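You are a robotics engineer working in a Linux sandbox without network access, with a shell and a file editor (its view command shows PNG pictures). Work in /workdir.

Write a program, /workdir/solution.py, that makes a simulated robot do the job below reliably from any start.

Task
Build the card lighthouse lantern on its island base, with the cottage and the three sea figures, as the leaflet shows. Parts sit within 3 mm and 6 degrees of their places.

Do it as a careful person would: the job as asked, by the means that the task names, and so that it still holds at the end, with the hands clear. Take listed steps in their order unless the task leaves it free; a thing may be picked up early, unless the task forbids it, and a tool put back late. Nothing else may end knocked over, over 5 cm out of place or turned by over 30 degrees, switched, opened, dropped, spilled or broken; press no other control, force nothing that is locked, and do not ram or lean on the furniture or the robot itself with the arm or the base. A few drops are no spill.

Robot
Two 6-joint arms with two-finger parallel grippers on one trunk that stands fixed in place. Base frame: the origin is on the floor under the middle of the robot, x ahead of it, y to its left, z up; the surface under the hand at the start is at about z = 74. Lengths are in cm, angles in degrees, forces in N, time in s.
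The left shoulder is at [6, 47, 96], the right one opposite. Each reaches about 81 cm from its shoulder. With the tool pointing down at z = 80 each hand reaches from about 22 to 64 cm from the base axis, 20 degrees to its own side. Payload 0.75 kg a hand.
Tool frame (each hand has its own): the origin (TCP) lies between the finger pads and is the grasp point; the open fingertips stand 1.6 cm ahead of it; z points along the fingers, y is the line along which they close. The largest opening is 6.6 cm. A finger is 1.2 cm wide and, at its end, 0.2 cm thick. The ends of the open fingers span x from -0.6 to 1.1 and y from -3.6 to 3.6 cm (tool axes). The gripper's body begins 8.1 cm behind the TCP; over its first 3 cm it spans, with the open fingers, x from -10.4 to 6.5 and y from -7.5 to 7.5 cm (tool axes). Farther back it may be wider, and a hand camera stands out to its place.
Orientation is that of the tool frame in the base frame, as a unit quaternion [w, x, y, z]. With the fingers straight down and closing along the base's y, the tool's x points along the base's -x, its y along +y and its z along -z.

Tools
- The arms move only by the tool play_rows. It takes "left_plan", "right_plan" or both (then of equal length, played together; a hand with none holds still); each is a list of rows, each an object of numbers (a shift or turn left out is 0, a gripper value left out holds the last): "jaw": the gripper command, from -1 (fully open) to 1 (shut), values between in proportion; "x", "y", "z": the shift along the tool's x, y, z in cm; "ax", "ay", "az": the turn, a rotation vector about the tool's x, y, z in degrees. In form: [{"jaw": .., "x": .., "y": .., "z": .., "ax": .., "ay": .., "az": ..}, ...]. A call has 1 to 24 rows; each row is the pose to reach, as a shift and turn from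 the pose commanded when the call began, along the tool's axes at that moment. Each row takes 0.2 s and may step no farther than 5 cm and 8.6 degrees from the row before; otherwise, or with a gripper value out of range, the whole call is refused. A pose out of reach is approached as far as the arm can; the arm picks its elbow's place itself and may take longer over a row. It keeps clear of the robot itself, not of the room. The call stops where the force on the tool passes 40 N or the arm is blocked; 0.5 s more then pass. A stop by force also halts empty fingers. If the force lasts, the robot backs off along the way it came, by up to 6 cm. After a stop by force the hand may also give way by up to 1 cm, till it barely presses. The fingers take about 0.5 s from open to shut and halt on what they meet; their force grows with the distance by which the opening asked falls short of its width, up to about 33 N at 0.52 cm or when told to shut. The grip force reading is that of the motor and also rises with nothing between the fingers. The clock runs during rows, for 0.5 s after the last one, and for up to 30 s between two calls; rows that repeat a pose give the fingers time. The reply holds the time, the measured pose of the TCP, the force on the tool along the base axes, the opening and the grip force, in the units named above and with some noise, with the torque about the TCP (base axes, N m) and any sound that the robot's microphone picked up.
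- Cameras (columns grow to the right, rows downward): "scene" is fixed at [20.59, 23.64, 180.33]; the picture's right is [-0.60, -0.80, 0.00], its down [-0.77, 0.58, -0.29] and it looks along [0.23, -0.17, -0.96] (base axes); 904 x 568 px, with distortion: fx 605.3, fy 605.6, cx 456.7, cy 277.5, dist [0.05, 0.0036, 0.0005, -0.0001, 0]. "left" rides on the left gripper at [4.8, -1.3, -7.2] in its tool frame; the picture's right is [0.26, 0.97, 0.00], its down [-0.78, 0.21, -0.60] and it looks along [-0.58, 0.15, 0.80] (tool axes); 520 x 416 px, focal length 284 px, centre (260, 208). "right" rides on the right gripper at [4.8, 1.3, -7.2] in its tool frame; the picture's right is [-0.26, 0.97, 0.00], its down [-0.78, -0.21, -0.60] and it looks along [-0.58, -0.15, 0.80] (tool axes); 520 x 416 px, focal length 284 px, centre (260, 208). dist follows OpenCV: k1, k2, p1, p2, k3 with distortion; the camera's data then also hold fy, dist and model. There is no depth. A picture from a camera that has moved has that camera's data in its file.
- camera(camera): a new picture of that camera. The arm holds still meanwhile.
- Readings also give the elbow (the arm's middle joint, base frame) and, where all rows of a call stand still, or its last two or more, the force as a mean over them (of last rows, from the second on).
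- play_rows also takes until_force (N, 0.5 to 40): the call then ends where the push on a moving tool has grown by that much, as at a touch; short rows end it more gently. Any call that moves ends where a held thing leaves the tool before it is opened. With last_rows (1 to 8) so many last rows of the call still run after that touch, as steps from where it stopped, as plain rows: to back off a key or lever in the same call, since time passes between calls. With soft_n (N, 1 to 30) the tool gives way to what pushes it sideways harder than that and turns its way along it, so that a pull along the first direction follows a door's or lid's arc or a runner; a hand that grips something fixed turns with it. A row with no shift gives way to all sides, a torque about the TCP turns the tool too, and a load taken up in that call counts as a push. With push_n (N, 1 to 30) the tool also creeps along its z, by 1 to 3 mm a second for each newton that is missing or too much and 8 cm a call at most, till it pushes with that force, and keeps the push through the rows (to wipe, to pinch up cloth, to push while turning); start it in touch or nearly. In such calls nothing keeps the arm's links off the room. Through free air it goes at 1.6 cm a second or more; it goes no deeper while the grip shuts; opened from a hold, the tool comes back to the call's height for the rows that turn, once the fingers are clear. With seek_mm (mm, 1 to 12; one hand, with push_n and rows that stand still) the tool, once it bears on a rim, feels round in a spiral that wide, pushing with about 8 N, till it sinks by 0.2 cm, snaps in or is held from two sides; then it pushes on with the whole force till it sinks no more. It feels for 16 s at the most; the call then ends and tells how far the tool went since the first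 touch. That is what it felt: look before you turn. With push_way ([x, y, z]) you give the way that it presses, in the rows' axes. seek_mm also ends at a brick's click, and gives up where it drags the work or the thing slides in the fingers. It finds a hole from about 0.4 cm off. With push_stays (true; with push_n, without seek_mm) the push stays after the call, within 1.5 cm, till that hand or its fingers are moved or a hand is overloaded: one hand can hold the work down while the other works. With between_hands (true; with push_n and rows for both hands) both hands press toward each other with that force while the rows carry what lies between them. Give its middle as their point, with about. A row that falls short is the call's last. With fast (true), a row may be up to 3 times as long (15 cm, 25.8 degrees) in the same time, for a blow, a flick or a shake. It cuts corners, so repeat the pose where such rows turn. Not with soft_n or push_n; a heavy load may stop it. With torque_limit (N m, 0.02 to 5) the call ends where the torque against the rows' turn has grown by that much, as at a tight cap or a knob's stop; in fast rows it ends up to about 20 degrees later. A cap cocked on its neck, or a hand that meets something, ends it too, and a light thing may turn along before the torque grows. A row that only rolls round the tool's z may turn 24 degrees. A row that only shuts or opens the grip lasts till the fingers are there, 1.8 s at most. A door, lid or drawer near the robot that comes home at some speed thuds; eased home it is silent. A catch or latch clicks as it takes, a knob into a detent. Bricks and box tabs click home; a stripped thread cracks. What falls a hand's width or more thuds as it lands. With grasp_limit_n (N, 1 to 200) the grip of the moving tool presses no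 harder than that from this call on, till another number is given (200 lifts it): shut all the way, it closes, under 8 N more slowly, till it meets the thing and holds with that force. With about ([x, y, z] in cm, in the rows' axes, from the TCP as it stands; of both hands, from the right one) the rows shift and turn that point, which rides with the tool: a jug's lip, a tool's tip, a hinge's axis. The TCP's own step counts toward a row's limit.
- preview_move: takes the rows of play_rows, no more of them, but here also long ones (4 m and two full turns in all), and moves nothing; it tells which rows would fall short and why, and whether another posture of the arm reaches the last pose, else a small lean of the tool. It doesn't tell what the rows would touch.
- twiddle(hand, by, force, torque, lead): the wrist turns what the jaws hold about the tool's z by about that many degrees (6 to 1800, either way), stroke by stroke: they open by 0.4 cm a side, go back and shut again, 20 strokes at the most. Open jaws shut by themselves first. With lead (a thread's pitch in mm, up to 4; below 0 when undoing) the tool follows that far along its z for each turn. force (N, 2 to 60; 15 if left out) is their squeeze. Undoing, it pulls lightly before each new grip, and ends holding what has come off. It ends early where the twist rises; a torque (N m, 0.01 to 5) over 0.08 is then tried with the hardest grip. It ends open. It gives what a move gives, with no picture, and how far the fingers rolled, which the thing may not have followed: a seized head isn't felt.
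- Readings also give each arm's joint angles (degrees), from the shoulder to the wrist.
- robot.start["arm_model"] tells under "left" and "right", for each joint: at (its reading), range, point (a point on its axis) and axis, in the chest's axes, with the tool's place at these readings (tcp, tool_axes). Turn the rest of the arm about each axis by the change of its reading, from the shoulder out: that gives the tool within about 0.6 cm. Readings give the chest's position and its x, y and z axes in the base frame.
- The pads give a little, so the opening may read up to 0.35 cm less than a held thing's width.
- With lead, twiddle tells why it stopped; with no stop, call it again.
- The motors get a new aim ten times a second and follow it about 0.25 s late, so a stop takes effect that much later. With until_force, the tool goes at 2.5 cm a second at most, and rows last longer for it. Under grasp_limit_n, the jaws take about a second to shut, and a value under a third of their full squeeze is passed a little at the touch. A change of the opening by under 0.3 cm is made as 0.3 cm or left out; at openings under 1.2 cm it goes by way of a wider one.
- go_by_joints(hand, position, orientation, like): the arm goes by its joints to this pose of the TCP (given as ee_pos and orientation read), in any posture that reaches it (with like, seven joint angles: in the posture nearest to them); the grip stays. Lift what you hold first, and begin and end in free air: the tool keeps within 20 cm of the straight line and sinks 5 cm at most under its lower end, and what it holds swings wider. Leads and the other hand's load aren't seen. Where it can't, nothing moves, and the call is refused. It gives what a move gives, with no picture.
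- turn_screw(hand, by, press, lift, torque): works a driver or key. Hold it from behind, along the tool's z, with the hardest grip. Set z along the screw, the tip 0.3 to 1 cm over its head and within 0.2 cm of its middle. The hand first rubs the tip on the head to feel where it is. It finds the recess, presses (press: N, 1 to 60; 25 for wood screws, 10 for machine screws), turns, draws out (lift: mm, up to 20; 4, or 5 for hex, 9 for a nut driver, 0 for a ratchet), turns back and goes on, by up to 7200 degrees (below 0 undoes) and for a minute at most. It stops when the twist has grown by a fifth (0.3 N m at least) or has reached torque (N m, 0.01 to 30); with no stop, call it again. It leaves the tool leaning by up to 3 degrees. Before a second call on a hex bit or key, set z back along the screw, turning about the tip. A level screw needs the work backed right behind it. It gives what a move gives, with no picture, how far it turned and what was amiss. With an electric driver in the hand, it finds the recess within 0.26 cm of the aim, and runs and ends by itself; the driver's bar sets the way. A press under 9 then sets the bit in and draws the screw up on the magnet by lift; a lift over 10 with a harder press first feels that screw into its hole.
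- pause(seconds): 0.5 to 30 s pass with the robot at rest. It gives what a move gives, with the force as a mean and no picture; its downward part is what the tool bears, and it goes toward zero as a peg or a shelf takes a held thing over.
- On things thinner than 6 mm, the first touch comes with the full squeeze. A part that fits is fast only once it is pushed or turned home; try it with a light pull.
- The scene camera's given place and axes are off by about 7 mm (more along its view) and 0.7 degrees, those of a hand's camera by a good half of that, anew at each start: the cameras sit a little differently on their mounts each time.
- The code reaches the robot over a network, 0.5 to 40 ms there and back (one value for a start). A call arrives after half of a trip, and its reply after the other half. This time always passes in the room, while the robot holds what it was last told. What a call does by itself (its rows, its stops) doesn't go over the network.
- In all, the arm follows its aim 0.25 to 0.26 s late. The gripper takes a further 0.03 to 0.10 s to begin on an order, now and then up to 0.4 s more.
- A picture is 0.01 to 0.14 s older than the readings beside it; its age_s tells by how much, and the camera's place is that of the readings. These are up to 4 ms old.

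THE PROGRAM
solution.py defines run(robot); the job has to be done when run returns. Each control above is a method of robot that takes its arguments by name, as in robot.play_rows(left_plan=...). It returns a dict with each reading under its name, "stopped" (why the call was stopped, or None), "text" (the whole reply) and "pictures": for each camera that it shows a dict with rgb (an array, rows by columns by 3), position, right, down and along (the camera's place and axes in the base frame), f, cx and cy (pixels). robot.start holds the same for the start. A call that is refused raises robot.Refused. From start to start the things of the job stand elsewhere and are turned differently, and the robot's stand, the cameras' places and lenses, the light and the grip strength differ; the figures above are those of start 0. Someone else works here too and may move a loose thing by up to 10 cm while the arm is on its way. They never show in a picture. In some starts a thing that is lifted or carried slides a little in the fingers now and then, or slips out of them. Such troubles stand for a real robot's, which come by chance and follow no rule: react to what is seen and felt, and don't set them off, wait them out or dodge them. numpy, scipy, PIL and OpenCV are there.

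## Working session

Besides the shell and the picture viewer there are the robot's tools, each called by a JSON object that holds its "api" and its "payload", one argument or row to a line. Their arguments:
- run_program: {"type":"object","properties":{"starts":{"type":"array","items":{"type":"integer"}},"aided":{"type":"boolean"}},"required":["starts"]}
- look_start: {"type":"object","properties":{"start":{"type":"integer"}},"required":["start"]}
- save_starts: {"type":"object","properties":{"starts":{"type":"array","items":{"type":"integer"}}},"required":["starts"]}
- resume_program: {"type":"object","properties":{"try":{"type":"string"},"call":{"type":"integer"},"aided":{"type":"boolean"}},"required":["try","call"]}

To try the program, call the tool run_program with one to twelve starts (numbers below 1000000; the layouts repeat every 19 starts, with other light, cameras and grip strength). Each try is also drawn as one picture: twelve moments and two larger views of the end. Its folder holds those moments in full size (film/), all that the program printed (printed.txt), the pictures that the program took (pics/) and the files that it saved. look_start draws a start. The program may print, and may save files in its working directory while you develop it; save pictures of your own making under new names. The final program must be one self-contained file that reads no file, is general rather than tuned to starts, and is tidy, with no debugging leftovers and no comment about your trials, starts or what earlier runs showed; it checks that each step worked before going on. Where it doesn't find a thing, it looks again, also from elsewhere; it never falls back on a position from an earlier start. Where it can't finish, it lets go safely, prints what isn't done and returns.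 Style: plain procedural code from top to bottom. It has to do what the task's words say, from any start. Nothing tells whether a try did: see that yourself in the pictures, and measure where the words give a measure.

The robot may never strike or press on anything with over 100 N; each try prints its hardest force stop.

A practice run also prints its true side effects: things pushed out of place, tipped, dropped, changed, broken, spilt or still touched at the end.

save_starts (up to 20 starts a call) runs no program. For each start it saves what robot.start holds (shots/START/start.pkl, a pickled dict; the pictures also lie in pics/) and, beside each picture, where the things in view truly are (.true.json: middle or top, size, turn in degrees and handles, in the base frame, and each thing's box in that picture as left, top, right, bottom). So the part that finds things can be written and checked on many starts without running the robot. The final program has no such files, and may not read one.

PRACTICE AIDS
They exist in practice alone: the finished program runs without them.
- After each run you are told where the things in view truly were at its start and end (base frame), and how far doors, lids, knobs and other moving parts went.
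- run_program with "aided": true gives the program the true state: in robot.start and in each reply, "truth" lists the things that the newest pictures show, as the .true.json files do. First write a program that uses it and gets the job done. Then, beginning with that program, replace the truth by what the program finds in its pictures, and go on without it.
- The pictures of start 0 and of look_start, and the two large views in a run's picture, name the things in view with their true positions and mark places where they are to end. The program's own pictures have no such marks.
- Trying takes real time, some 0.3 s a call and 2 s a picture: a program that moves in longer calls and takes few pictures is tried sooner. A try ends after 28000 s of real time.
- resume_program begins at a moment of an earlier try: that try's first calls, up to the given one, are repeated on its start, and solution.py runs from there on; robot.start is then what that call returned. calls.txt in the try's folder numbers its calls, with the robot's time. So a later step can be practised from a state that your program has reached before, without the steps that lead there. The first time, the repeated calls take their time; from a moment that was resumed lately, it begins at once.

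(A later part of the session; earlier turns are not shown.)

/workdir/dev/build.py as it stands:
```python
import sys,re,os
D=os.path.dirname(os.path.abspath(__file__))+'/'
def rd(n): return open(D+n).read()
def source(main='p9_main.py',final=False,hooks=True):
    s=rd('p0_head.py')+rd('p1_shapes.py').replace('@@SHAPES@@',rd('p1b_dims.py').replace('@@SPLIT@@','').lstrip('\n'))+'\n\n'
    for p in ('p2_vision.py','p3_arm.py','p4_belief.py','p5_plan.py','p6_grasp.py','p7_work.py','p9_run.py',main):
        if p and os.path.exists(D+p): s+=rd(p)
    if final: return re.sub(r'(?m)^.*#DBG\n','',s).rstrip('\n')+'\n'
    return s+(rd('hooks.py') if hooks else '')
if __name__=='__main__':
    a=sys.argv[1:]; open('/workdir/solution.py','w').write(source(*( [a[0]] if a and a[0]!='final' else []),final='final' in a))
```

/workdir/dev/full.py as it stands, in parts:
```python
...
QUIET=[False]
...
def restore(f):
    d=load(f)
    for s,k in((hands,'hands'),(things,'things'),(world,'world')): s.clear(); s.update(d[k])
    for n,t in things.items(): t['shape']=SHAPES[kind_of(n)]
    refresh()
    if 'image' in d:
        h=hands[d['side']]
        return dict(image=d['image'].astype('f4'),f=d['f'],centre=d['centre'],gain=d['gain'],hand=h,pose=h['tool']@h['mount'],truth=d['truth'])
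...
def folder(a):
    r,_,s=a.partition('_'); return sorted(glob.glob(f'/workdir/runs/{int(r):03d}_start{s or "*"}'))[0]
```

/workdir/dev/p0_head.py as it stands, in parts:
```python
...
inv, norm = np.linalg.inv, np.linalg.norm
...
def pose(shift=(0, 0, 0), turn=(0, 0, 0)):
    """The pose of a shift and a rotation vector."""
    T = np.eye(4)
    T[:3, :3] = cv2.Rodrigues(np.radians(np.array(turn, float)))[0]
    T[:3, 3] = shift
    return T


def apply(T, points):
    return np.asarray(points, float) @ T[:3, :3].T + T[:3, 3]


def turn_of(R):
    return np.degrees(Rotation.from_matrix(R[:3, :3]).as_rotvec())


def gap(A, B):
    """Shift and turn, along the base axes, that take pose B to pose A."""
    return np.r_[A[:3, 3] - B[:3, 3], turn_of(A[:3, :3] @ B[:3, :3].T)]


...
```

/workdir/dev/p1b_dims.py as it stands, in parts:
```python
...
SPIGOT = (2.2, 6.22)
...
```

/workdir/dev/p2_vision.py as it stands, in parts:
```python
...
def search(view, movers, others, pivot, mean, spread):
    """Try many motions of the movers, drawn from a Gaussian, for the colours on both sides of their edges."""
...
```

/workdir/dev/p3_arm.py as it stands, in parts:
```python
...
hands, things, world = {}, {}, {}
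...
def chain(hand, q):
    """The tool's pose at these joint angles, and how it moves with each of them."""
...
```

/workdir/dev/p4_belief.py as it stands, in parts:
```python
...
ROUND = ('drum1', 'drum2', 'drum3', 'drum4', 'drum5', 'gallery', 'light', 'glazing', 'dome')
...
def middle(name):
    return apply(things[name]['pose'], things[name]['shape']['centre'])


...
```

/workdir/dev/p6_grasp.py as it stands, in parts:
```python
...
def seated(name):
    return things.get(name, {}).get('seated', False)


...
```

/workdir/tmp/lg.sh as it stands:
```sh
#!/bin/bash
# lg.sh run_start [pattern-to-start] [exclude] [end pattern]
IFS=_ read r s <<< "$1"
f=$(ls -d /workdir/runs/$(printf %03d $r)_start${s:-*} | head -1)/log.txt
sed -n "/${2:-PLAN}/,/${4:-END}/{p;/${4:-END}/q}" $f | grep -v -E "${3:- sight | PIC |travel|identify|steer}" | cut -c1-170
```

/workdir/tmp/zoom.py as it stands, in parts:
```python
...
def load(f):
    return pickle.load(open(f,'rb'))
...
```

```bash
cd /workdir; for s in 21 23 24 28 29 30 31 37; do for p in "whale:seahorse" "seahorse:boat" "boat:XX"; do echo -n "$s ${p%:*} "; bash tmp/lg.sh 23_$s "PLAN ${p%:*}" " sight | PIC |travel|identify|steer|descent|vanished|outlook|grasp|gripped|watch" "PLAN ${p#*:}" | awk '/PLAN/&&!p{p=1; printf "%s %s | ",$5,$6} /seen/{s=$4" "$5" "$6} /dipped/&&!d{d=1; printf "seen %s dip %s %s %s | ",s,$4,$5,$6} /ease/&&!e&&s{e=1; ee=$9" "$10" "$11" "$12" "$13" "$14} / in /{print "in",$4,$5,$6, "res", ee}'; done; done
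```

```text
21 whale right 45.00 | seen [-0.01 0.01 0.06] dip [-0.20 -0.06 -0.39] | in [-0.07 -0.05 -0.08] res [-0.01 -0.25 -0.09 0.11 -0.40 0.00]
21 seahorse right 25.00 | seen [0.01 -0.02 0.00] dip [-0.07 0.05 -0.25] | in [0.03 0.08 0.04] res [-0.03 -0.19 -0.11 -0.24 0.00 0.08]
21 boat right 5.00 | seen [-0.04 0.01 0.02] dip [0.01 0.11 -0.11] | in [0.01 -0.04 -0.06] res [-0.02 -0.21 0.20 -0.08 -0.17 -0.08]
23 whale right 45.00 | seen [0.01 -0.02 0.06] dip [-0.19 -0.11 -0.38] | in [-0.03 -0.02 -0.07] res [-0.04 -0.24 -0.09 0.52 -0.31 -0.39]
23 seahorse right 5.00 | seen [0.02 0.03 0.10] dip [0.02 0.10 -0.24] | in [-0.08 -0.05 0.04] res [-0.05 -0.43 0.33 0.02 -0.30 -0.10]
23 boat right 0.00 | seen [-0.00 -0.01 0.10] dip [-0.10 0.13 -0.24] | in [0.05 -0.02 -0.00] res [-0.00 -0.31 0.06 -0.41 -0.13 0.20]
24 whale right 45.00 | seen [0.01 -0.03 0.05] dip [-0.06 -0.04 -0.41] | in [-0.03 0.07 -0.11] res [-0.03 -0.32 -0.03 0.08 -0.08 -0.19]
24 seahorse right 25.00 | seen [0.00 -0.00 0.03] dip [-0.03 -0.05 -0.25] | in [-0.00 -0.01 0.01] res [0.02 -0.41 0.45 0.19 -0.66 -0.31]
24 boat right 10.00 | seen [0.03 0.01 -0.05] dip [-0.06 0.03 -0.28] | in [-0.04 -0.09 -0.13] res [0.00 -0.33 0.10 -0.18 -0.30 0.03]
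28 whale right 45.00 | seen [-0.02 -0.03 0.07] dip [-0.27 -0.04 -0.39] | in [-0.04 0.05 -0.07] res [-0.05 -0.27 -0.08 -0.03 -0.45 0.29]
28 seahorse right 25.00 | seen [0.01 0.02 0.06] dip [-0.07 0.04 -0.29] | in [-0.03 0.03 -0.08] res [-0.02 -0.25 -0.03 -0.10 -0.14 0.03]
28 boat right 10.00 | seen [-0.01 -0.01 0.05] dip [-0.10 0.13 -0.30] | in [-0.04 -0.08 -0.06] res [-0.02 -0.27 -0.10 -0.39 0.10 0.51]
29 whale right 45.00 | seen [-0.03 0.02 0.13] dip [-0.30 -0.06 -0.39] | in [-0.07 -0.06 -0.10] res [-0.06 -0.16 -0.21 0.20 -0.43 -0.08]
29 seahorse right 25.00 | seen [0.01 -0.02 -0.02] dip [-0.05 -0.02 -0.24] | in [0.04 0.04 0.03] res [0.00 -0.31 0.22 -0.01 -0.42 0.00]
29 boat right 10.00 | seen [0.04 0.00 0.00] dip [0.10 0.14 -0.14] | in [0.07 -0.01 -0.01] res [-0.06 -0.17 0.07 -0.05 0.09 -0.08]
30 whale left 50.00 | seen [0.03 0.02 0.02] dip [-0.02 0.08 -0.35] | in [-0.01 0.03 -0.08] res [-0.02 -0.32 -0.09 -0.18 -0.02 0.21]
30 seahorse right 20.00 | seen [-0.02 0.02 0.05] dip [-0.08 0.02 -0.27] | in [0.10 0.14 0.03] res [-0.02 -0.29 0.11 -0.01 -0.27 -0.03]
30 boat right 5.00 | seen [0.02 -0.03 -0.14] dip [0.01 -0.09 -0.34] | in [-0.06 -0.07 -0.07] res [-0.07 -0.04 0.33 0.25 -0.44 -0.13]
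31 whale right 45.00 | seen [0.01 0.02 -0.03] dip [-0.18 -0.02 -0.40] | in [-0.00 0.04 -0.11] res [-0.05 -0.23 -0.27 0.01 -0.10 0.17]
31 seahorse right 10.00 | seen [-0.03 0.01 0.06] dip [-0.07 0.06 -0.30] | in [-0.03 -0.05 -0.05] res [0.01 -0.38 0.12 -0.17 -0.16 0.09]
31 boat right 0.00 | seen [-0.01 -0.04 0.02] dip [-0.19 -0.14 -0.78] | in [-0.06 0.00 -0.42] res [-0.02 -0.89 0.01 -0.00 -0.10 -0.00]
37 whale right 45.00 | seen [-0.02 0.05 0.00] dip [-0.12 -0.08 -0.53] | in [-0.03 0.08 -0.13] res [-0.01 -0.31 -0.26 0.10 0.00 0.29]
37 seahorse right 15.00 | seen [-0.02 0.01 0.02] dip [0.01 0.06 -0.30] | in [-0.08 0.13 0.03] res [-0.00 -0.34 0.09 -0.03 -0.00 -0.01]
37 boat right 0.00 | seen [-0.03 0.05 0.01] dip [-0.08 0.06 -0.39] | in [0.04 -0.03 -0.07] res [-0.01 -0.48 0.13 -0.07 -0.17 0.01]
```

```bash
cd /workdir; grep CAMKEYS runs/023_start21/log.txt | cut -c1-900;  bash tmp/lg.sh 23_37 "PLAN light" " sight | PIC |travel|identify|steer|descent|vanished|outlook|grasp|gripped|watch" "PLAN glazing" | cut -c1-140 | head -44;
```

```text
9|35|118 CAMKEYS ['stopped', 'text', 'taken', 'truth', 'pictures'] taken
577|716|1250 PLAN light 0.72 left 25.00 True [49.72 4.94 90.38]
584|727|1257     ease [0.07 0.92 0.00 0.00 -0.58 0.00] [-0.13 0.07 0.02 0.19 -0.12 -0.08]
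585|728|1258     ease [0.11 0.90 0.00 0.00 -0.74 0.00] [-0.08 -0.12 0.05 -0.00 -0.49 -0.03]
586|729|1258     ease [0.14 0.93 0.00 0.00 -0.39 0.00] [-0.17 -0.10 0.01 0.10 -0.32 -0.07]
587|729|1258     ease [0.15 0.10 0.00 0.00 0.29 0.00] [-0.12 -0.09 0.02 -0.01 -0.37 -0.02]
588|730|1259     ease [0.13 0.07 0.00 0.00 0.34 0.00] [-0.13 -0.08 0.06 0.00 -0.37 -0.00]
597|744|1280   seen light [0.11 0.02 -2.17] [-1.12 0.26 0.78] ([49.7, 4.1, 94.9], -9.0, 1)
603|748|1285   seen light [0.03 -0.09 -0.05] [-0.44 0.04 -0.17] ([49.8, 4.2, 92.7], -8.0, 1)
607|751|1290   seen light [0.02 0.02 -0.07] [0.06 -0.06 0.03] ([49.8, 4.1, 92.7], -8.0, 1)
608|753|1292     ease [0.00 0.82 0.00 0.00 0.00 0.00] [-0.03 -0.12 0.19 -0.11 -0.23 0.00]
608|753|1292   dipped light [0.08 0.05 -0.04]
609|754|1298     ease [0.09 0.27 0.00 0.00 0.00 0.00] [-0.09 -0.23 -0.06 0.02 0.03 0.10]
609|754|1298   lowered light [0.06 0.06 -0.29]
610|754|1304     stir 0 [-0.06 0.13 -0.31]
611|755|1309     stir 1 [-0.26 0.02 -0.35]
612|756|1313     stir 2 [-0.22 -0.13 -0.31]
613|757|1317     stir 3 [0.03 -0.14 -0.25]
614|757|1321     stir 4 [0.18 -0.03 -0.26]
615|758|1327     stir 5 [0.15 0.22 -0.31]
616|759|1332     stir 6 [-0.07 0.13 -0.29]
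617|760|1336     stir 7 [-0.39 -0.17 -0.28]
618|760|1341     stir 8 [-0.24 -0.22 -0.21]
619|761|1345     stir 9 [-0.05 -0.22 -0.19]
620|762|1348     stir 10 [0.16 -0.08 -0.21]
621|762|1351     stir 11 [0.19 0.46 -0.33]
624|765|1362     ease [0.43 0.28 0.00 0.00 0.78 0.00] [-0.01 -0.25 0.06 -0.01 -0.27 -0.01]
624|765|1362   lowered light [-0.07 0.07 -0.27]
625|766|1364     stir 0 [-0.09 0.07 -0.26]
626|766|1367     stir 1 [-0.23 0.03 -0.25]
627|767|1370     stir 2 [-0.13 -0.17 -0.22]
628|768|1374     stir 3 [-0.08 -0.20 -0.17]
629|768|1378     stir 4 [0.04 -0.11 -0.19]
630|769|1381     stir 5 [0.02 0.13 -0.27]
631|770|1383     stir 6 [-0.13 0.16 -0.31]
632|771|1386     stir 7 [-0.33 -0.05 -0.29]
633|771|1390     stir 8 [-0.14 -0.19 -0.20]
634|772|1393     stir 9 [0.06 -0.29 -0.10]
634|772|1393   in light [0.06 -0.29 -0.10] [-42.26 36.82 63.09 -6.32 55.97 4.40] ([49.7, 4.5, 92.0], -10.0, 1)
639|777|1409   left light True [-0.03 -0.03 0.10] [-0.34 0.07 -0.10] ([49.8, 4.1, 92.0], -10.0, 0)
639|777|1410 PLAN glazing 0.22 left 30.00 True [49.71 4.95 90.36]
```

```bash
cd /workdir; export OMP_NUM_THREADS=1; ls runs/023_start24/pics | head -5; ls runs/023_start24/pics | wc -l; cat runs/023_start24/pics/$(ls runs/023_start24/pics | grep json | sed -n 20p) | head -c 700; echo; python - <<'EOF'
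import re,glob,numpy as np,collections
np.set_printoptions(precision=2,suppress=True,linewidth=170)
D=collections.defaultdict(list);I=collections.defaultdict(list)
for f in glob.glob('/workdir/runs/023_*/log.txt'):
    for l in open(f):
        m=re.search(r'  left (\w+)( \w)? True \[([^\]]*)\] \[([^\]]*)\]',l)
        if m:
            v=np.array((m[3]+' '+m[4]).split(),float)
            if np.abs(v[:3]).max()<.3: D[m[1]].append(v)
        m=re.search(r'  in (\w+)( \w)? \[([^\]]*)\]',l)
        if m: I[m[1]].append(np.array(m[3].split(),float))
for k,v in D.items(): v=np.array(v); print(k,len(v),v.mean(0),v.std(0),'in',np.median(I[k],0))
EOF
```

```text
000_left.json
000_left.png
000_right.json
000_right.png
000_scene.json
376
{"position": [51.83, 17.78, 88.58], "right": [0.9696, 0.2115, -0.1231], "down": [0.1831, -0.2934, 0.9383], "along": [0.1622, -0.9323, -0.3233], "f": 283.9, "cx": 260.0, "cy": 208.0, "age_s": 0.039}
gable 20 [ 0.02  0.    0.02 -0.29 -0.05  0.26] [0.02 0.04 0.01 0.22 0.13 0.26] in [ 0.02  0.01 -0.02]
wall 20 [ 0.01 -0.02  0.01  0.02 -0.08 -0.33] [0.09 0.06 0.02 0.26 0.66 0.5 ] in [-0.02  0.04 -0.04]
roof 10 [ 0.01  0.12  0.    0.38 -0.33 -0.4 ] [0.04 0.11 0.04 1.1  0.4  0.53] in [ 0.01  0.06 -0.07]
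drum1 9 [-0.   -0.    0.03  0.09 -0.15 -0.37] [0.03 0.03 0.01 0.29 0.22 1.44] in [ 0.02 -0.02 -0.04]
drum2 9 [ 0.03 -0.    0.04 -0.01 -0.19 -0.3 ] [0.03 0.06 0.01 0.36 0.2  0.7 ] in [ 0.04 -0.01 -0.05]
drum3 10 [ 0.    0.    0.09 -0.38  0.25 -0.05] [0.1  0.09 0.08 1.43 1.93 1.54] in [-0.07  0.04 -0.08]
drum4 8 [ 0.01  0.02  0.04 -0.06 -0.17  0.25] [0.03 0.04 0.01 0.36 0.37 0.61] in [ 0.04 -0.03 -0.03]
drum5 8 [-0.01 -0.01  0.05 -0.01 -0.12 -0.62] [0.03 0.04 0.02 0.1  0.15 0.78] in [ 0.06 -0.04 -0.06]
gallery 8 [-0.01 -0.01  0.03 -0.08 -0.05  1.03] [0.06 0.03 0.02 0.18 0.33 1.26] in [ 0.01 -0.04 -0.08]
light 9 [-0.02 -0.01  0.05 -0.2   0.25 -0.1 ] [0.04 0.06 0.03 0.44 0.39 0.33] in [ 0.06 -0.01 -0.05]
glazing 8 [-0.02 -0.05  0.09 -0.06 -0.03  0.21] [0.05 0.05 0.01 0.13 0.14 0.39] in [ 0.03  0.01 -0.12]
dome 8 [-0.01  0.03  0.01 -0.1   0.    0.21] [0.08 0.03 0.03 0.18 0.26 0.74] in [ 0.01  0.03 -0.01]
whale 8 [ 0.02  0.04  0.07  0.14  0.16 -0.15] [0.02 0.03 0.01 0.22 0.14 0.38] in [-0.03  0.04 -0.09]
seahorse 8 [ 0.02 -0.03  0.01 -0.43 -0.12  0.12] [0.03 0.05 0.02 0.15 0.17 0.3 ] in [-0.01  0.04  0.03]
boat 8 [-0.01  0.05  0.05 -0.77  0.34  0.04] [0.03 0.04 0.02 0.39 0.41 0.21] in [-0.01 -0.04 -0.07]
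```

```bash
cd /workdir; export OMP_NUM_THREADS=1; python - <<'EOF'
import sys; sys.path.insert(0,'/workdir/dev')
from full import *
d=folder('23_24')
js=sorted(f for f in glob.glob(d+'/pics/*.json') if '000_' not in f and 'true' not in f)
print(len(js),len(glob.glob(d+'/s*.pk')),js[:3])
M={}
for n,j in enumerate(js,1):
    restore(f'{d}/s{n:03d}.pk'); s=load(f'{d}/s{n:03d}.pk')['side']; p=json.load(open(j))
    T=pose(p['position']); T[:3,:3]=Rotation.from_matrix(np.array([p[k] for k in('right','down','along')]).T).as_matrix()
    A=chain(hands[s],hands[s]['q'])[0]
    M.setdefault(s,[]).append((n,hands[s]['load'],A,T))
for s in M:
    ms=[inv(A)@T for n,l,A,T in M[s]]; m0=pose(np.median([m[:3,3] for m in ms],0),np.median([turn_of(m) for m in ms],0))
    G=np.array([gap(T@inv(m0),A) for n,l,A,T in M[s]]); L=np.array([bool(l) for n,l,A,T in M[s]])
    print(s,'laden',G[L].mean(0),G[L].std(0),'free',G[~L].mean(0),G[~L].std(0))
    for (n,l,A,T),g in list(zip(M[s],G))[20:34]: print(n,l,g)
EOF
```

```text
185 185 ['/workdir/runs/023_start24/pics/006_left.json', '/workdir/runs/023_start24/pics/009_left.json', '/workdir/runs/023_start24/pics/012_left.json']
left laden [ 0.04 -0.02  0.   -0.01  0.01  0.  ] [0.06 0.02 0.05 0.03 0.05 0.03] free [ 0.05  0.01  0.01 -0.01 -0.01  0.  ] [0.06 0.05 0.03 0.02 0.02 0.03]
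47 None [ 0.04 -0.05  0.01 -0.04  0.   -0.01]
49 None [ 0.06 -0.06 -0.01 -0.03  0.    0.04]
51 None [ 0.04 -0.05 -0.01 -0.05  0.    0.03]
53 None [ 0.03 -0.01 -0.    0.   -0.03  0.02]
55 None [ 0.05 -0.04 -0.    0.01 -0.03 -0.02]
59 None [ 0.02  0.03  0.01 -0.02  0.02  0.01]
61 None [ 0.03  0.03  0.01  0.02 -0.06 -0.02]
63 None [ 0.03  0.03  0.    0.   -0.04  0.  ]
65 None [ 0.02  0.03  0.03 -0.02 -0.   -0.03]
66 None [ 0.16 -0.02  0.01  0.01  0.03 -0.03]
67 None [ 0.15 -0.01 -0.04 -0.09  0.01  0.04]
68 drum1 [ 0.01 -0.02 -0.07  0.03  0.03  0.01]
70 drum1 [ 0.01  0.   -0.03 -0.01  0.04  0.06]
72 drum1 [ 0.04  0.01  0.05  0.   -0.02 -0.03]
right laden [-0.05  0.01 -0.04 -0.03 -0.02 -0.02] [0.04 0.05 0.03 0.03 0.03 0.03] free [-0.02  0.   -0.01 -0.02 -0.02 -0.01] [0.03 0.04 0.03 0.03 0.03 0.03]
38 wall a [-0.03 -0.06 -0.03 -0.01  0.02 -0.02]
40 wall a [ 0.01 -0.   -0.01 -0.   -0.   -0.01]
42 None [-0.01  0.    0.    0.02  0.01 -0.01]
44 None [-0.03 -0.03  0.   -0.03 -0.    0.  ]
45 None [ 0.01 -0.01 -0.    0.   -0.   -0.07]
46 wall b [-0.02 -0.01 -0.04 -0.02  0.05  0.  ]
48 wall b [ 0.01 -0.   -0.04 -0.04  0.01 -0.02]
50 wall b [-0.02  0.06  0.03  0.01 -0.05 -0.01]
52 wall b [ 0.    0.01 -0.03 -0.01 -0.03 -0.05]
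54 None [ 0.01  0.03  0.01 -0.   -0.01  0.01]
56 None [-0.07  0.13 -0.03 -0.02  0.06  0.  ]
57 None [-0.07  0.13 -0.05 -0.05 -0.03 -0.05]
58 roof [-0.1   0.05 -0.05 -0.05 -0.01 -0.04]
60 roof [-0.12  0.06 -0.02 -0.04 -0.01 -0.02]
```

```bash
cd /workdir; cat dev/calib.py; export OMP_NUM_THREADS=1; awk -F'|' '$1>=479 && $1<=515' runs/023_start24/log.txt | grep -E "PIC|seen|sight .* (glazing|gallery|light)" | cut -c1-150 | tail -40
```

```text
# multi-view calibration of shape parameters (dev only)
import core, copy
from core import *
from scipy.spatial import cKDTree
G=core.__dict__
def listify(o):
    if isinstance(o,dict): return {k:listify(v) for k,v in o.items()}
    if isinstance(o,(list,tuple)): return [listify(v) for v in o]
    return o
def get(p): return eval(p,G)
def put(p,v): exec(f'{p}={float(v)!r}',G)
def prepare(params):
    import re
    for n in {re.match(r'\w+',p).group() for p in params}: G[n]=listify(G[n])
def remesh(names):
    for n in names: SHAPES[n].update(mesh(FACES[n](),dict(table=2.,mat=.4,leaflet=.4).get(n,.1)))
def derivs(names,params):
    out={}
    for n in names:
        V=np.array([t for t,_ in FACES[n]()]).reshape(-1,3); D={}
        for k,p in enumerate(params):
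            v=get(p); put(p,v+1e-5); W=np.array([t for t,_ in FACES[n]()]).reshape(-1,3); put(p,v)
            if W.shape==V.shape:
                d=(W-V)/1e-5
                if 0<abs(d).max()<50: D[k]=d
        out[n]=(cKDTree(V),D,cKDTree(SHAPES[n]['points']))
    return out
def adjust(obs,blocks,params,sig,plan,verbose=True,cell=4):
    """obs: dict(view,cam(block key),T0, items=[(shape,blockkey or None,local pose,use)]); blocks: key->dict(pose0,x,sig); camera pose = block pose @ T0"""
    prepare(params); p0=np.array([get(p) for p in params],float); sig=np.broadcast_to(sig,len(params))
    keys=list(blocks); at={k:len(params)+6*i for i,k in enumerate(keys)}; N=len(params)+6*len(keys)
    names=sorted({it[0] for o in obs for it in o['items']}); used=sorted({it[0] for o in obs for it in o['items'] if it[3]})
    for reach,slack in plan:
        DV=derivs(used,params); rows=[]; stat={}
        for o in obs:
            v=o['view']; v['pose']=bpose(blocks,o['cam'])@o.get('T0',np.eye(4)); B=bodies_of(o,blocks); o['n']=0
            for i,(n,key,L,use) in enumerate(o['items']):
                if not use: continue
                px,dz=project(v,apply(B[i]['pose'],B[i]['shape']['points'][::5]))
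                if not (in_frame(v,px,4)&(dz>1)&(dz<o.get('far',45))).any(): continue
                pts,nr,off,g,w=edge_offsets(v,[B[i]],B[:i]+B[i+1:],reach,cell)
                if len(pts)<4: continue
                Jc=np.einsum('ni,nij->nj',nr,flow(v,pts,bpose(blocks,o['cam'])[:3,3])); cols=list(range(at[o['cam']],at[o['cam']]+6)); J=[-Jc]
                if key is not None: J.append(np.einsum('ni,nij->nj',nr,flow(v,pts,bpose(blocks,key)[:3,3]))); cols+=list(range(at[key],at[key]+6))
                tree,D,pt=DV[n]; loc=apply(inv(B[i]['pose']),pts); E=SHAPES[n]['edges'][SHAPES[n]['edge_of'][pt.query(loc)[1]]]
                t=(norm(loc-E[:,0],axis=1)/norm(E[:,1]-E[:,0],axis=1))[:,None]; ia,ib=tree.query(E[:,0])[1],tree.query(E[:,1])[1]
                for k,d in D.items(): J.append((((d[ia]*(1-t)+d[ib]*t)@B[i]['pose'][:3,:3].T)*Jc[:,:3]).sum(1)[:,None]); cols.append(k)
                rows.append((np.array(cols),np.hstack(J),off,g*w)); ok=(g>.3)&(abs(off)<1.2); s=stat.setdefault(n,[0,0,0]); s[0]+=ok.sum(); s[1]+=len(ok); s[2]+=(off[ok]**2).sum(); o['n']+=ok.sum()
        x=np.r_[np.array([get(p) for p in params])-p0,np.concatenate([blocks[k]['x'] for k in keys])]
        P=np.r_[sig,np.concatenate([blocks[k]['sig'] for k in keys])]**-2.; d=np.zeros(N)
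        for sc in np.geomspace(reach,slack,5):
            A=np.diag(P); b=-P*x
            for c,J,off,w in rows:
                ww=w/(1+((off-J@d[c])/sc)**2)**2; A[np.ix_(c,c)]+=J.T@(J*ww[:,None]); b[c]+=J.T@(ww*off)
            d=np.linalg.solve(A,b)
        for k,p in enumerate(params): put(p,get(p)+d[k])
        for k in keys: blocks[k]['x']=blocks[k]['x']+d[at[k]:at[k]+6]
        if params: remesh(names)
    sd=np.sqrt(np.diag(inv(A)))
    if verbose:
        print({n:(int(s[0]),round(float(s[0]/s[1]),2),round(float(np.sqrt(s[2]/max(s[0],1))),2)) for n,s in stat.items()})
        print('; '.join(f"{p.replace(chr(39),'')}={get(p):.3f}({sd[k]*1000:.0f})" for k,p in enumerate(params)))
    for o in obs: o['view']['pose']=bpose(blocks,o['cam'])@o.get('T0',np.eye(4))
def bpose(blocks,k): return nudged(blocks[k]['pose0'],blocks[k]['x'])
def blk(T,s,t): return dict(pose0=T,x=np.zeros(6),sig=np.r_[np.broadcast_to(s,3),np.broadcast_to(t,3)]*1.)
def bodies_of(o,blocks): return [body(SHAPES[n],L if k is None else bpose(blocks,k)@L) for n,k,L,u in o['items']]
def show(o,blocks,s=1.,box=None,only=None):
    B=bodies_of(o,blocks); m=[i for i,it in enumerate(o['items']) if (it[3] if only is None else it[0] in only)]
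    return overlay(o['view'],[B[i] for i in m],[b for i,b in enumerate(B) if i not in m],s,box)
def keys(name,*ks): return [f'{name}[{k!r}]' for k in (ks or G[name])]
482|642|1106 PIC 136 left [1.21 1.19 1.24]
482|642|1106   sight left glazing 0.72 217 [-0.05 -0.01 0.07 0.08 -0.08 1.76] sd [0.53 0.53 0.43 8.49 8.49 8.87]
482|642|1107   sight left glazing 0.72 214 [-0.01 -0.00 0.00 -0.02 0.01 0.20] sd [0.06 0.02 0.05 0.37 0.37 2.28]
487|646|1109 PIC 137 left [1.05 1.13 1.26]
487|646|1111   sight left glazing 0.70 243 [0.03 -0.02 0.01 -0.03 0.08 0.43] sd [0.06 0.05 0.06 0.31 0.31 1.66]
487|646|1112   sight left glazing 0.69 240 [0.00 -0.00 -0.00 -0.01 0.06 0.22] sd [0.04 0.01 0.03 0.23 0.22 1.34]
498|663|1129 PIC 138 left [1.14 1.12 1.15]
499|663|1129 PIC 139 right [1.05 1.02 1.10]
499|663|1130   sight left light 0.86 81 [0.02 -0.00 0.04 0.06 0.10 0.10] sd [0.06 0.07 0.07 0.22 0.25 2.66]
499|663|1130   sight right light 1.00 84 [0.08 -0.07 0.02 0.04 0.10 0.07] sd [0.04 0.04 0.04 0.20 0.21 2.48]
499|663|1130   sight left gallery 0.73 87 [0.01 -0.02 -0.03 -0.03 0.01 0.05] sd [0.04 0.03 0.05 0.16 0.19 0.67]
499|663|1131   sight right gallery 0.82 266 [0.04 -0.02 -0.00 -0.02 0.05 0.02] sd [0.03 0.04 0.03 0.15 0.15 0.65]
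499|663|1131   sight left glazing 0.58 201 [-0.08 0.10 -0.09 0.11 0.33 0.44] sd [0.16 0.16 0.17 2.88 2.98 2.14]
499|663|1131   sight right glazing 0.82 180 [0.01 0.06 -0.08 -0.20 0.02 0.23] sd [0.06 0.05 0.05 0.39 0.39 1.84]
499|663|1131   seen glazing [0.12 -0.24 -1.47] [-1.61 -1.92 -0.01] ([54.7, 4.3, 97.3], -106.0, 0)
502|666|1135 PIC 140 left [1.20 1.17 1.21]
503|666|1135 PIC 141 right [0.98 0.94 1.02]
503|666|1136   sight left light 0.76 42 [0.01 0.01 0.01 0.03 0.00 0.29] sd [0.04 0.04 0.05 0.20 0.23 2.46]
503|666|1136   sight right light 0.71 54 [0.02 -0.02 -0.01 0.02 -0.01 0.05] sd [0.03 0.03 0.03 0.19 0.19 2.36]
503|666|1136   sight left gallery 0.81 108 [0.03 -0.03 -0.02 0.01 -0.00 -0.09] sd [0.03 0.03 0.04 0.15 0.18 0.65]
503|666|1136   sight right gallery 0.83 271 [0.03 -0.02 0.01 -0.03 -0.01 0.05] sd [0.02 0.03 0.03 0.13 0.13 0.63]
503|666|1136   sight left glazing 0.61 221 [0.01 -0.00 0.01 0.11 -0.02 0.44] sd [0.03 0.02 0.02 0.31 0.30 1.81]
503|666|1137   sight right glazing 0.84 190 [0.02 0.02 -0.08 -0.05 -0.02 0.02] sd [0.04 0.04 0.03 0.26 0.26 1.61]
503|666|1137   seen glazing [-0.02 -0.01 -0.09] [0.08 0.21 -0.24] ([54.8, 4.2, 95.9], -106.0, 2)
508|670|1144 PIC 142 left [1.08 1.06 1.10]
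509|670|1146 PIC 143 right [1.05 1.02 1.11]
509|670|1148   sight left gallery 0.54 173 [-0.00 -0.02 -0.08 0.04 -0.02 0.04] sd [0.03 0.03 0.03 0.14 0.18 0.63]
509|670|1148   sight right gallery 0.78 204 [0.03 -0.02 -0.01 0.04 -0.04 -0.03] sd [0.02 0.03 0.03 0.12 0.12 0.59]
509|670|1148   sight left light 0.49 36 [0.01 0.01 0.01 -0.01 -0.04 0.03] sd [0.03 0.02 0.03 0.19 0.22 2.34]
509|670|1148   sight right light 0.45 26 [0.02 -0.01 0.01 -0.01 0.01 0.01] sd [0.02 0.03 0.02 0.19 0.19 2.34]
509|670|1149   sight left glazing 0.66 148 [0.02 -0.01 0.01 0.01 -0.15 0.03] sd [0.02 0.02 0.02 0.21 0.21 1.58]
509|670|1149   sight right glazing 0.70 78 [-0.03 0.04 0.04 -0.09 0.01 0.05] sd [0.03 0.03 0.03 0.21 0.22 1.47]
513|678|1176 PIC 144 left [1.07 1.05 1.08]
514|678|1177 PIC 145 right [1.01 0.98 1.06]
514|678|1177   sight left gallery 0.67 99 [0.04 -0.01 -0.00 0.00 -0.01 -0.05] sd [0.04 0.04 0.04 0.14 0.16 0.59]
514|678|1178   sight right gallery 0.80 209 [0.04 -0.02 0.00 0.03 -0.01 -0.01] sd [0.02 0.03 0.03 0.12 0.12 0.57]
514|678|1179   sight left light 0.69 43 [0.00 0.01 0.02 -0.01 -0.05 0.01] sd [0.03 0.02 0.03 0.19 0.22 2.34]
514|678|1179   sight right light 0.35 20 [0.02 -0.02 -0.01 0.01 -0.01 0.01] sd [0.02 0.03 0.02 0.18 0.19 2.31]
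514|678|1179   sight left glazing 0.74 175 [-0.06 0.08 0.09 0.07 0.01 -0.64] sd [0.18 0.18 0.15 3.00 3.00 3.00]
514|678|1180   sight right glazing 0.82 155 [0.04 -0.00 0.00 0.02 -0.06 0.16] sd [0.05 0.04 0.05 0.41 0.43 1.90]
```

```bash
cd /workdir; export OMP_NUM_THREADS=1; cat > tmp/drift.py <<'EOF'
import sys; sys.path.insert(0,'/workdir/dev')
from full import *
QUIET[0]=True
N={'widest tower drum':'drum1','wide tower drum':'drum2','medium tower drum':'drum3','narrow tower drum':'drum4','narrowest tower drum':'drum5','tower gallery':'gallery','battery tea light':'light','lantern glazing':'glazing','lantern dome':'dome'}
for d in sorted(glob.glob(f'/workdir/runs/{int(sys.argv[1]):03d}_*')):
    if not os.path.exists(d+'/end.pk'): continue
    restore(d+'/end.pk')
    if not seated('dome'): continue
    B=np.array([apply(inv(things['island']['pose']),middle(n))[:2]-SPIGOT for n in ROUND])
    tr={}
    for f in sorted(glob.glob(d+'/s*.pk'))[-45:]:
        for t in load(f)['truth'] or []: tr[N.get(t['name'],t['name'])]=t
    isl=np.array(tr['island base']['centre'][:2]) if 'island base' in tr else None
    print(d[-12:],isl); print('  bel x',B[:,0],'y',B[:,1])
    if isl is not None:
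        Tt=np.array([tr[n]['centre'][:2] for n in ROUND])-isl-SPIGOT; print('  tru x',Tt[:,0],'y',Tt[:,1],[tr[n]['tilt'] for n in ROUND])
EOF
python tmp/drift.py 23; python - <<'EOF'
import json,glob
f=sorted(glob.glob('/workdir/shots/*/pics/*scene*.true.json'))[0]; d=json.load(open(f)); print(f); print(json.dumps(d)[:1500])
EOF
```

```text
/023_start21 None
  bel x [-0.04 -0.1  -0.14 -0.17 -0.12 -0.11 -0.1  -0.14 -0.14] y [0.01 0.02 0.05 0.04 0.05 0.03 0.01 0.03 0.  ]
/023_start23 None
  bel x [-0.05 -0.06 -0.05 -0.05 -0.04 -0.02 -0.05 -0.09 -0.13] y [0.01 0.02 0.01 0.01 0.   0.08 0.12 0.04 0.05]
/023_start24 None
  bel x [-0.01 -0.07 -0.06 -0.1  -0.09 -0.03  0.02 -0.03 -0.03] y [-0.02 -0.    0.   -0.01  0.01 -0.01 -0.    0.03  0.02]
/023_start28 None
  bel x [-0.05 -0.06 -0.04 -0.06 -0.08 -0.11 -0.13 -0.11 -0.11] y [0.02 0.03 0.06 0.09 0.13 0.17 0.2  0.17 0.12]
/023_start29 None
  bel x [-0.01  0.03  0.1   0.12  0.1   0.07  0.04  0.05  0.03] y [ 0.   -0.02 -0.03 -0.05 -0.03 -0.04 -0.08 -0.1  -0.12]
/023_start30 None
  bel x [-0.03 -0.07 -0.11 -0.17 -0.2  -0.22 -0.22 -0.27 -0.29] y [-0.02 -0.05 -0.04  0.    0.02  0.06  0.11  0.09  0.04]
/023_start31 [ 52.6 -12.1]
  bel x [-0.04 -0.05 -0.07 -0.06 -0.1  -0.1  -0.12 -0.13 -0.11] y [-0.01 -0.03 -0.06 -0.1  -0.05 -0.04 -0.04 -0.11 -0.13]
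  tru x [-0.   0.1  0.1  0.2  0.2  0.2  0.3  0.3  0.3] y [-0.02  0.08 -0.02 -0.02 -0.02 -0.02 -0.02 -0.02 -0.02] [0, 0, 0, 0, 0, 0, 0, 0, 0]
/023_start37 None
  bel x [ 0.03 -0.05  0.06  0.1   0.06  0.04  0.04  0.03  0.03] y [-0.02  0.02 -0.05 -0.05  0.    0.03  0.06  0.08  0.17]
/workdir/shots/0/pics/000_scene.true.json
{"time_s": 0.0, "things": [{"name": "widest tower drum", "centre": [59.7, 20.5, 76.5], "size": [6.0, 6.0, 3.2], "yaw": 91.0, "tilt": 0, "foot_top_z": [74.9, 78.1], "box": [316, 251, 351, 287]}, {"name": "wide tower drum", "centre": [41.6, 32.8, 76.5], "size": [5.6, 5.6, 3.2], "yaw": -122.0, "tilt": 0, "foot_top_z": [74.9, 78.1], "box": [315, 376, 351, 410]}, {"name": "medium tower drum", "centre": [66.2, 30.6, 76.1], "size": [5.2, 5.2, 3.2], "yaw": 91.0, "tilt": 11, "foot_top_z": [74.0, 78.2], "box": [250, 260, 283, 291]}, {"name": "narrow tower drum", "centre": [33.2, 15.8, 76.5], "size": [4.8, 4.8, 3.2], "yaw": 128.0, "tilt": 0, "foot_top_z": [74.9, 78.1]}, {"name": "narrowest tower drum", "centre": [63.6, 42.6, 75.6], "size": [4.4, 4.4, 3.2], "yaw": 69.0, "tilt": 0, "foot_top_z": [74.0, 77.2], "box": [201, 313, 231, 341]}, {"name": "tower gallery", "centre": [30.5, 30.7, 75.5], "size": [5.6, 5.6, 2.0], "yaw": 175.0, "tilt": 15, "foot_top_z": [73.8, 77.3], "box": [364, 422, 396, 458]}, {"name": "battery tea light", "centre": [59.0, 35.7, 76.4], "size": [2.4, 2.4, 3.1], "yaw": -156.0, "tilt": 0, "foot_top_z": [74.9, 78.0], "box": [254, 315, 272, 331]}, {"name": "lantern glazing", "centre": [35.8, 42.7, 76.0], "size": [4.0, 4.0, 4.0], "yaw": -170.0, "tilt": 0, "foot_top_z": [74.0, 78.0], "box": [286, 446, 316, 472]}, {"name": "lantern dome", "centre": [46.8, 21.0, 76.8], "size": [4.6, 4.6, 3.8], "yaw": -16.0, "tilt": 0, "foot_top_z": [74.9, 78.7], "box":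 [359, 314, 386, 341]}
```

View /workdir/runs/023_start21/film.png

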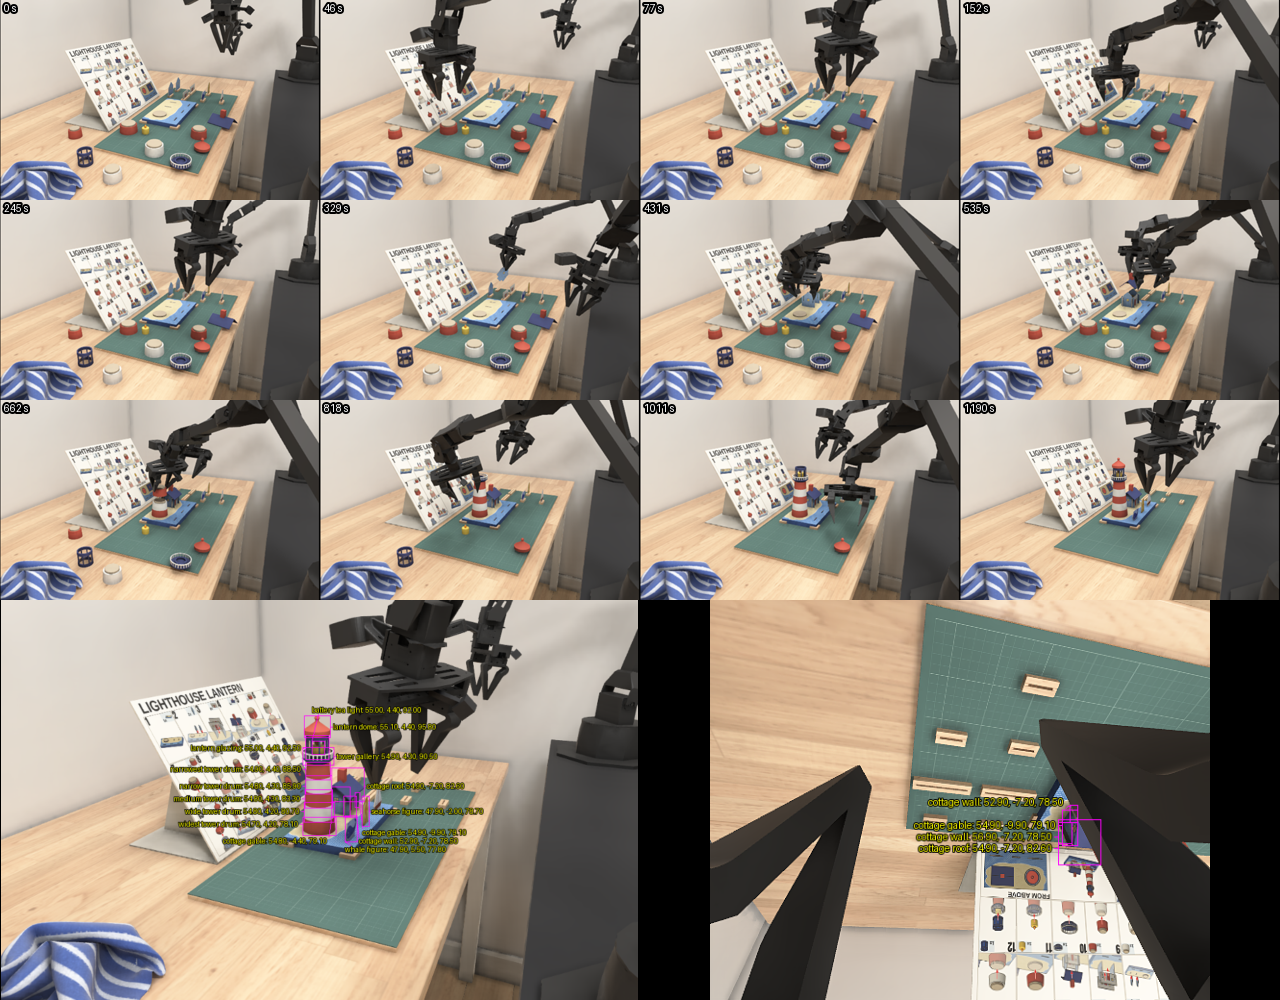

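```bash
cd /workdir; ls; ls dev tmp; wc -l dev/*.py; cat dev/build.py; cat tmp/ed.py
```

```text
dev
pics
runs
shots
solution.py
start0
tmp
dev:
build.py
calib.py
core.py
full.py
hooks.py
kin0.py
lib0.py
m_all.py
m_rep.py
m_slot.py
m_survey.py
p0_head.py
p1_shapes.py
p1b_dims.py
p2_vision.py
p3_arm.py
p4_belief.py
p5_plan.py
p6_grasp.py
p7_work.py
p9_main.py
p9_run.py

tmp:
a.png
b.png
b1.py
ba.py
cmp.py
coast.py
col.py
crop.py
d1.py
drift.py
e1.py
e2.py
ed.py
f1.py
f2.py
g.py
g1.py
g2.py
g3.py
i1.py
i2.py
k1.py
k2.py
k3.py
k4.py
k5.py
l1.py
l2.py
lay.py
leaf.png
lg.sh
m1.png
m2.png
m2.py
m3.png
mont.py
mounts.pk
o1
o1.txt
o2
o2.txt
ortho.py
p2_old.py
pk.py
plot.py
poses4.pk
s1.py
sfm.py
sheet.py
st1.py
t1.py
undef.py
v1.py
w1.pk
w1.py
w2.pk
w2.py
w3.py
w4.pk
w4.py
w5.pk
w5.py
w6.py
w7.py
w8.pk
w8.py
zoom.py
    11 dev/build.py
    70 dev/calib.py
    31 dev/core.py
    48 dev/full.py
    41 dev/hooks.py
    51 dev/kin0.py
    35 dev/lib0.py
    20 dev/m_all.py
    23 dev/m_rep.py
    82 dev/m_slot.py
     5 dev/m_survey.py
    68 dev/p0_head.py
   115 dev/p1_shapes.py
   169 dev/p1b_dims.py
   245 dev/p2_vision.py
   212 dev/p3_arm.py
   335 dev/p4_belief.py
   178 dev/p5_plan.py
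   162 dev/p6_grasp.py
   296 dev/p7_work.py
    34 dev/p9_main.py
    90 dev/p9_run.py
  2321 total
import sys,re,os
D=os.path.dirname(os.path.abspath(__file__))+'/'
def rd(n): return open(D+n).read()
def source(main='p9_main.py',final=False,hooks=True):
    s=rd('p0_head.py')+rd('p1_shapes.py').replace('@@SHAPES@@',rd('p1b_dims.py').replace('@@SPLIT@@','').lstrip('\n'))+'\n\n'
    for p in ('p2_vision.py','p3_arm.py','p4_belief.py','p5_plan.py','p6_grasp.py','p7_work.py','p9_run.py',main):
        if p and os.path.exists(D+p): s+=rd(p)
    if final: return re.sub(r'(?m)^.*#DBG\n','',s).rstrip('\n')+'\n'
    return s+(rd('hooks.py') if hooks else '')
if __name__=='__main__':
    a=sys.argv[1:]; open('/workdir/solution.py','w').write(source(*( [a[0]] if a and a[0]!='final' else []),final='final' in a))
def sub(f,a,b,n=1):
    f='/workdir/dev/'+f; s=open(f).read(); assert s.count(a)>=1,(f,a); open(f,'w').write(s.replace(a,b,n))
def cut(f,a,b,new):
    f='/workdir/dev/'+f; s=open(f).read(); i=s.index(a); j=s.index(b,i+1) if b else len(s); open(f,'w').write(s[:i]+new+s[j:])
```

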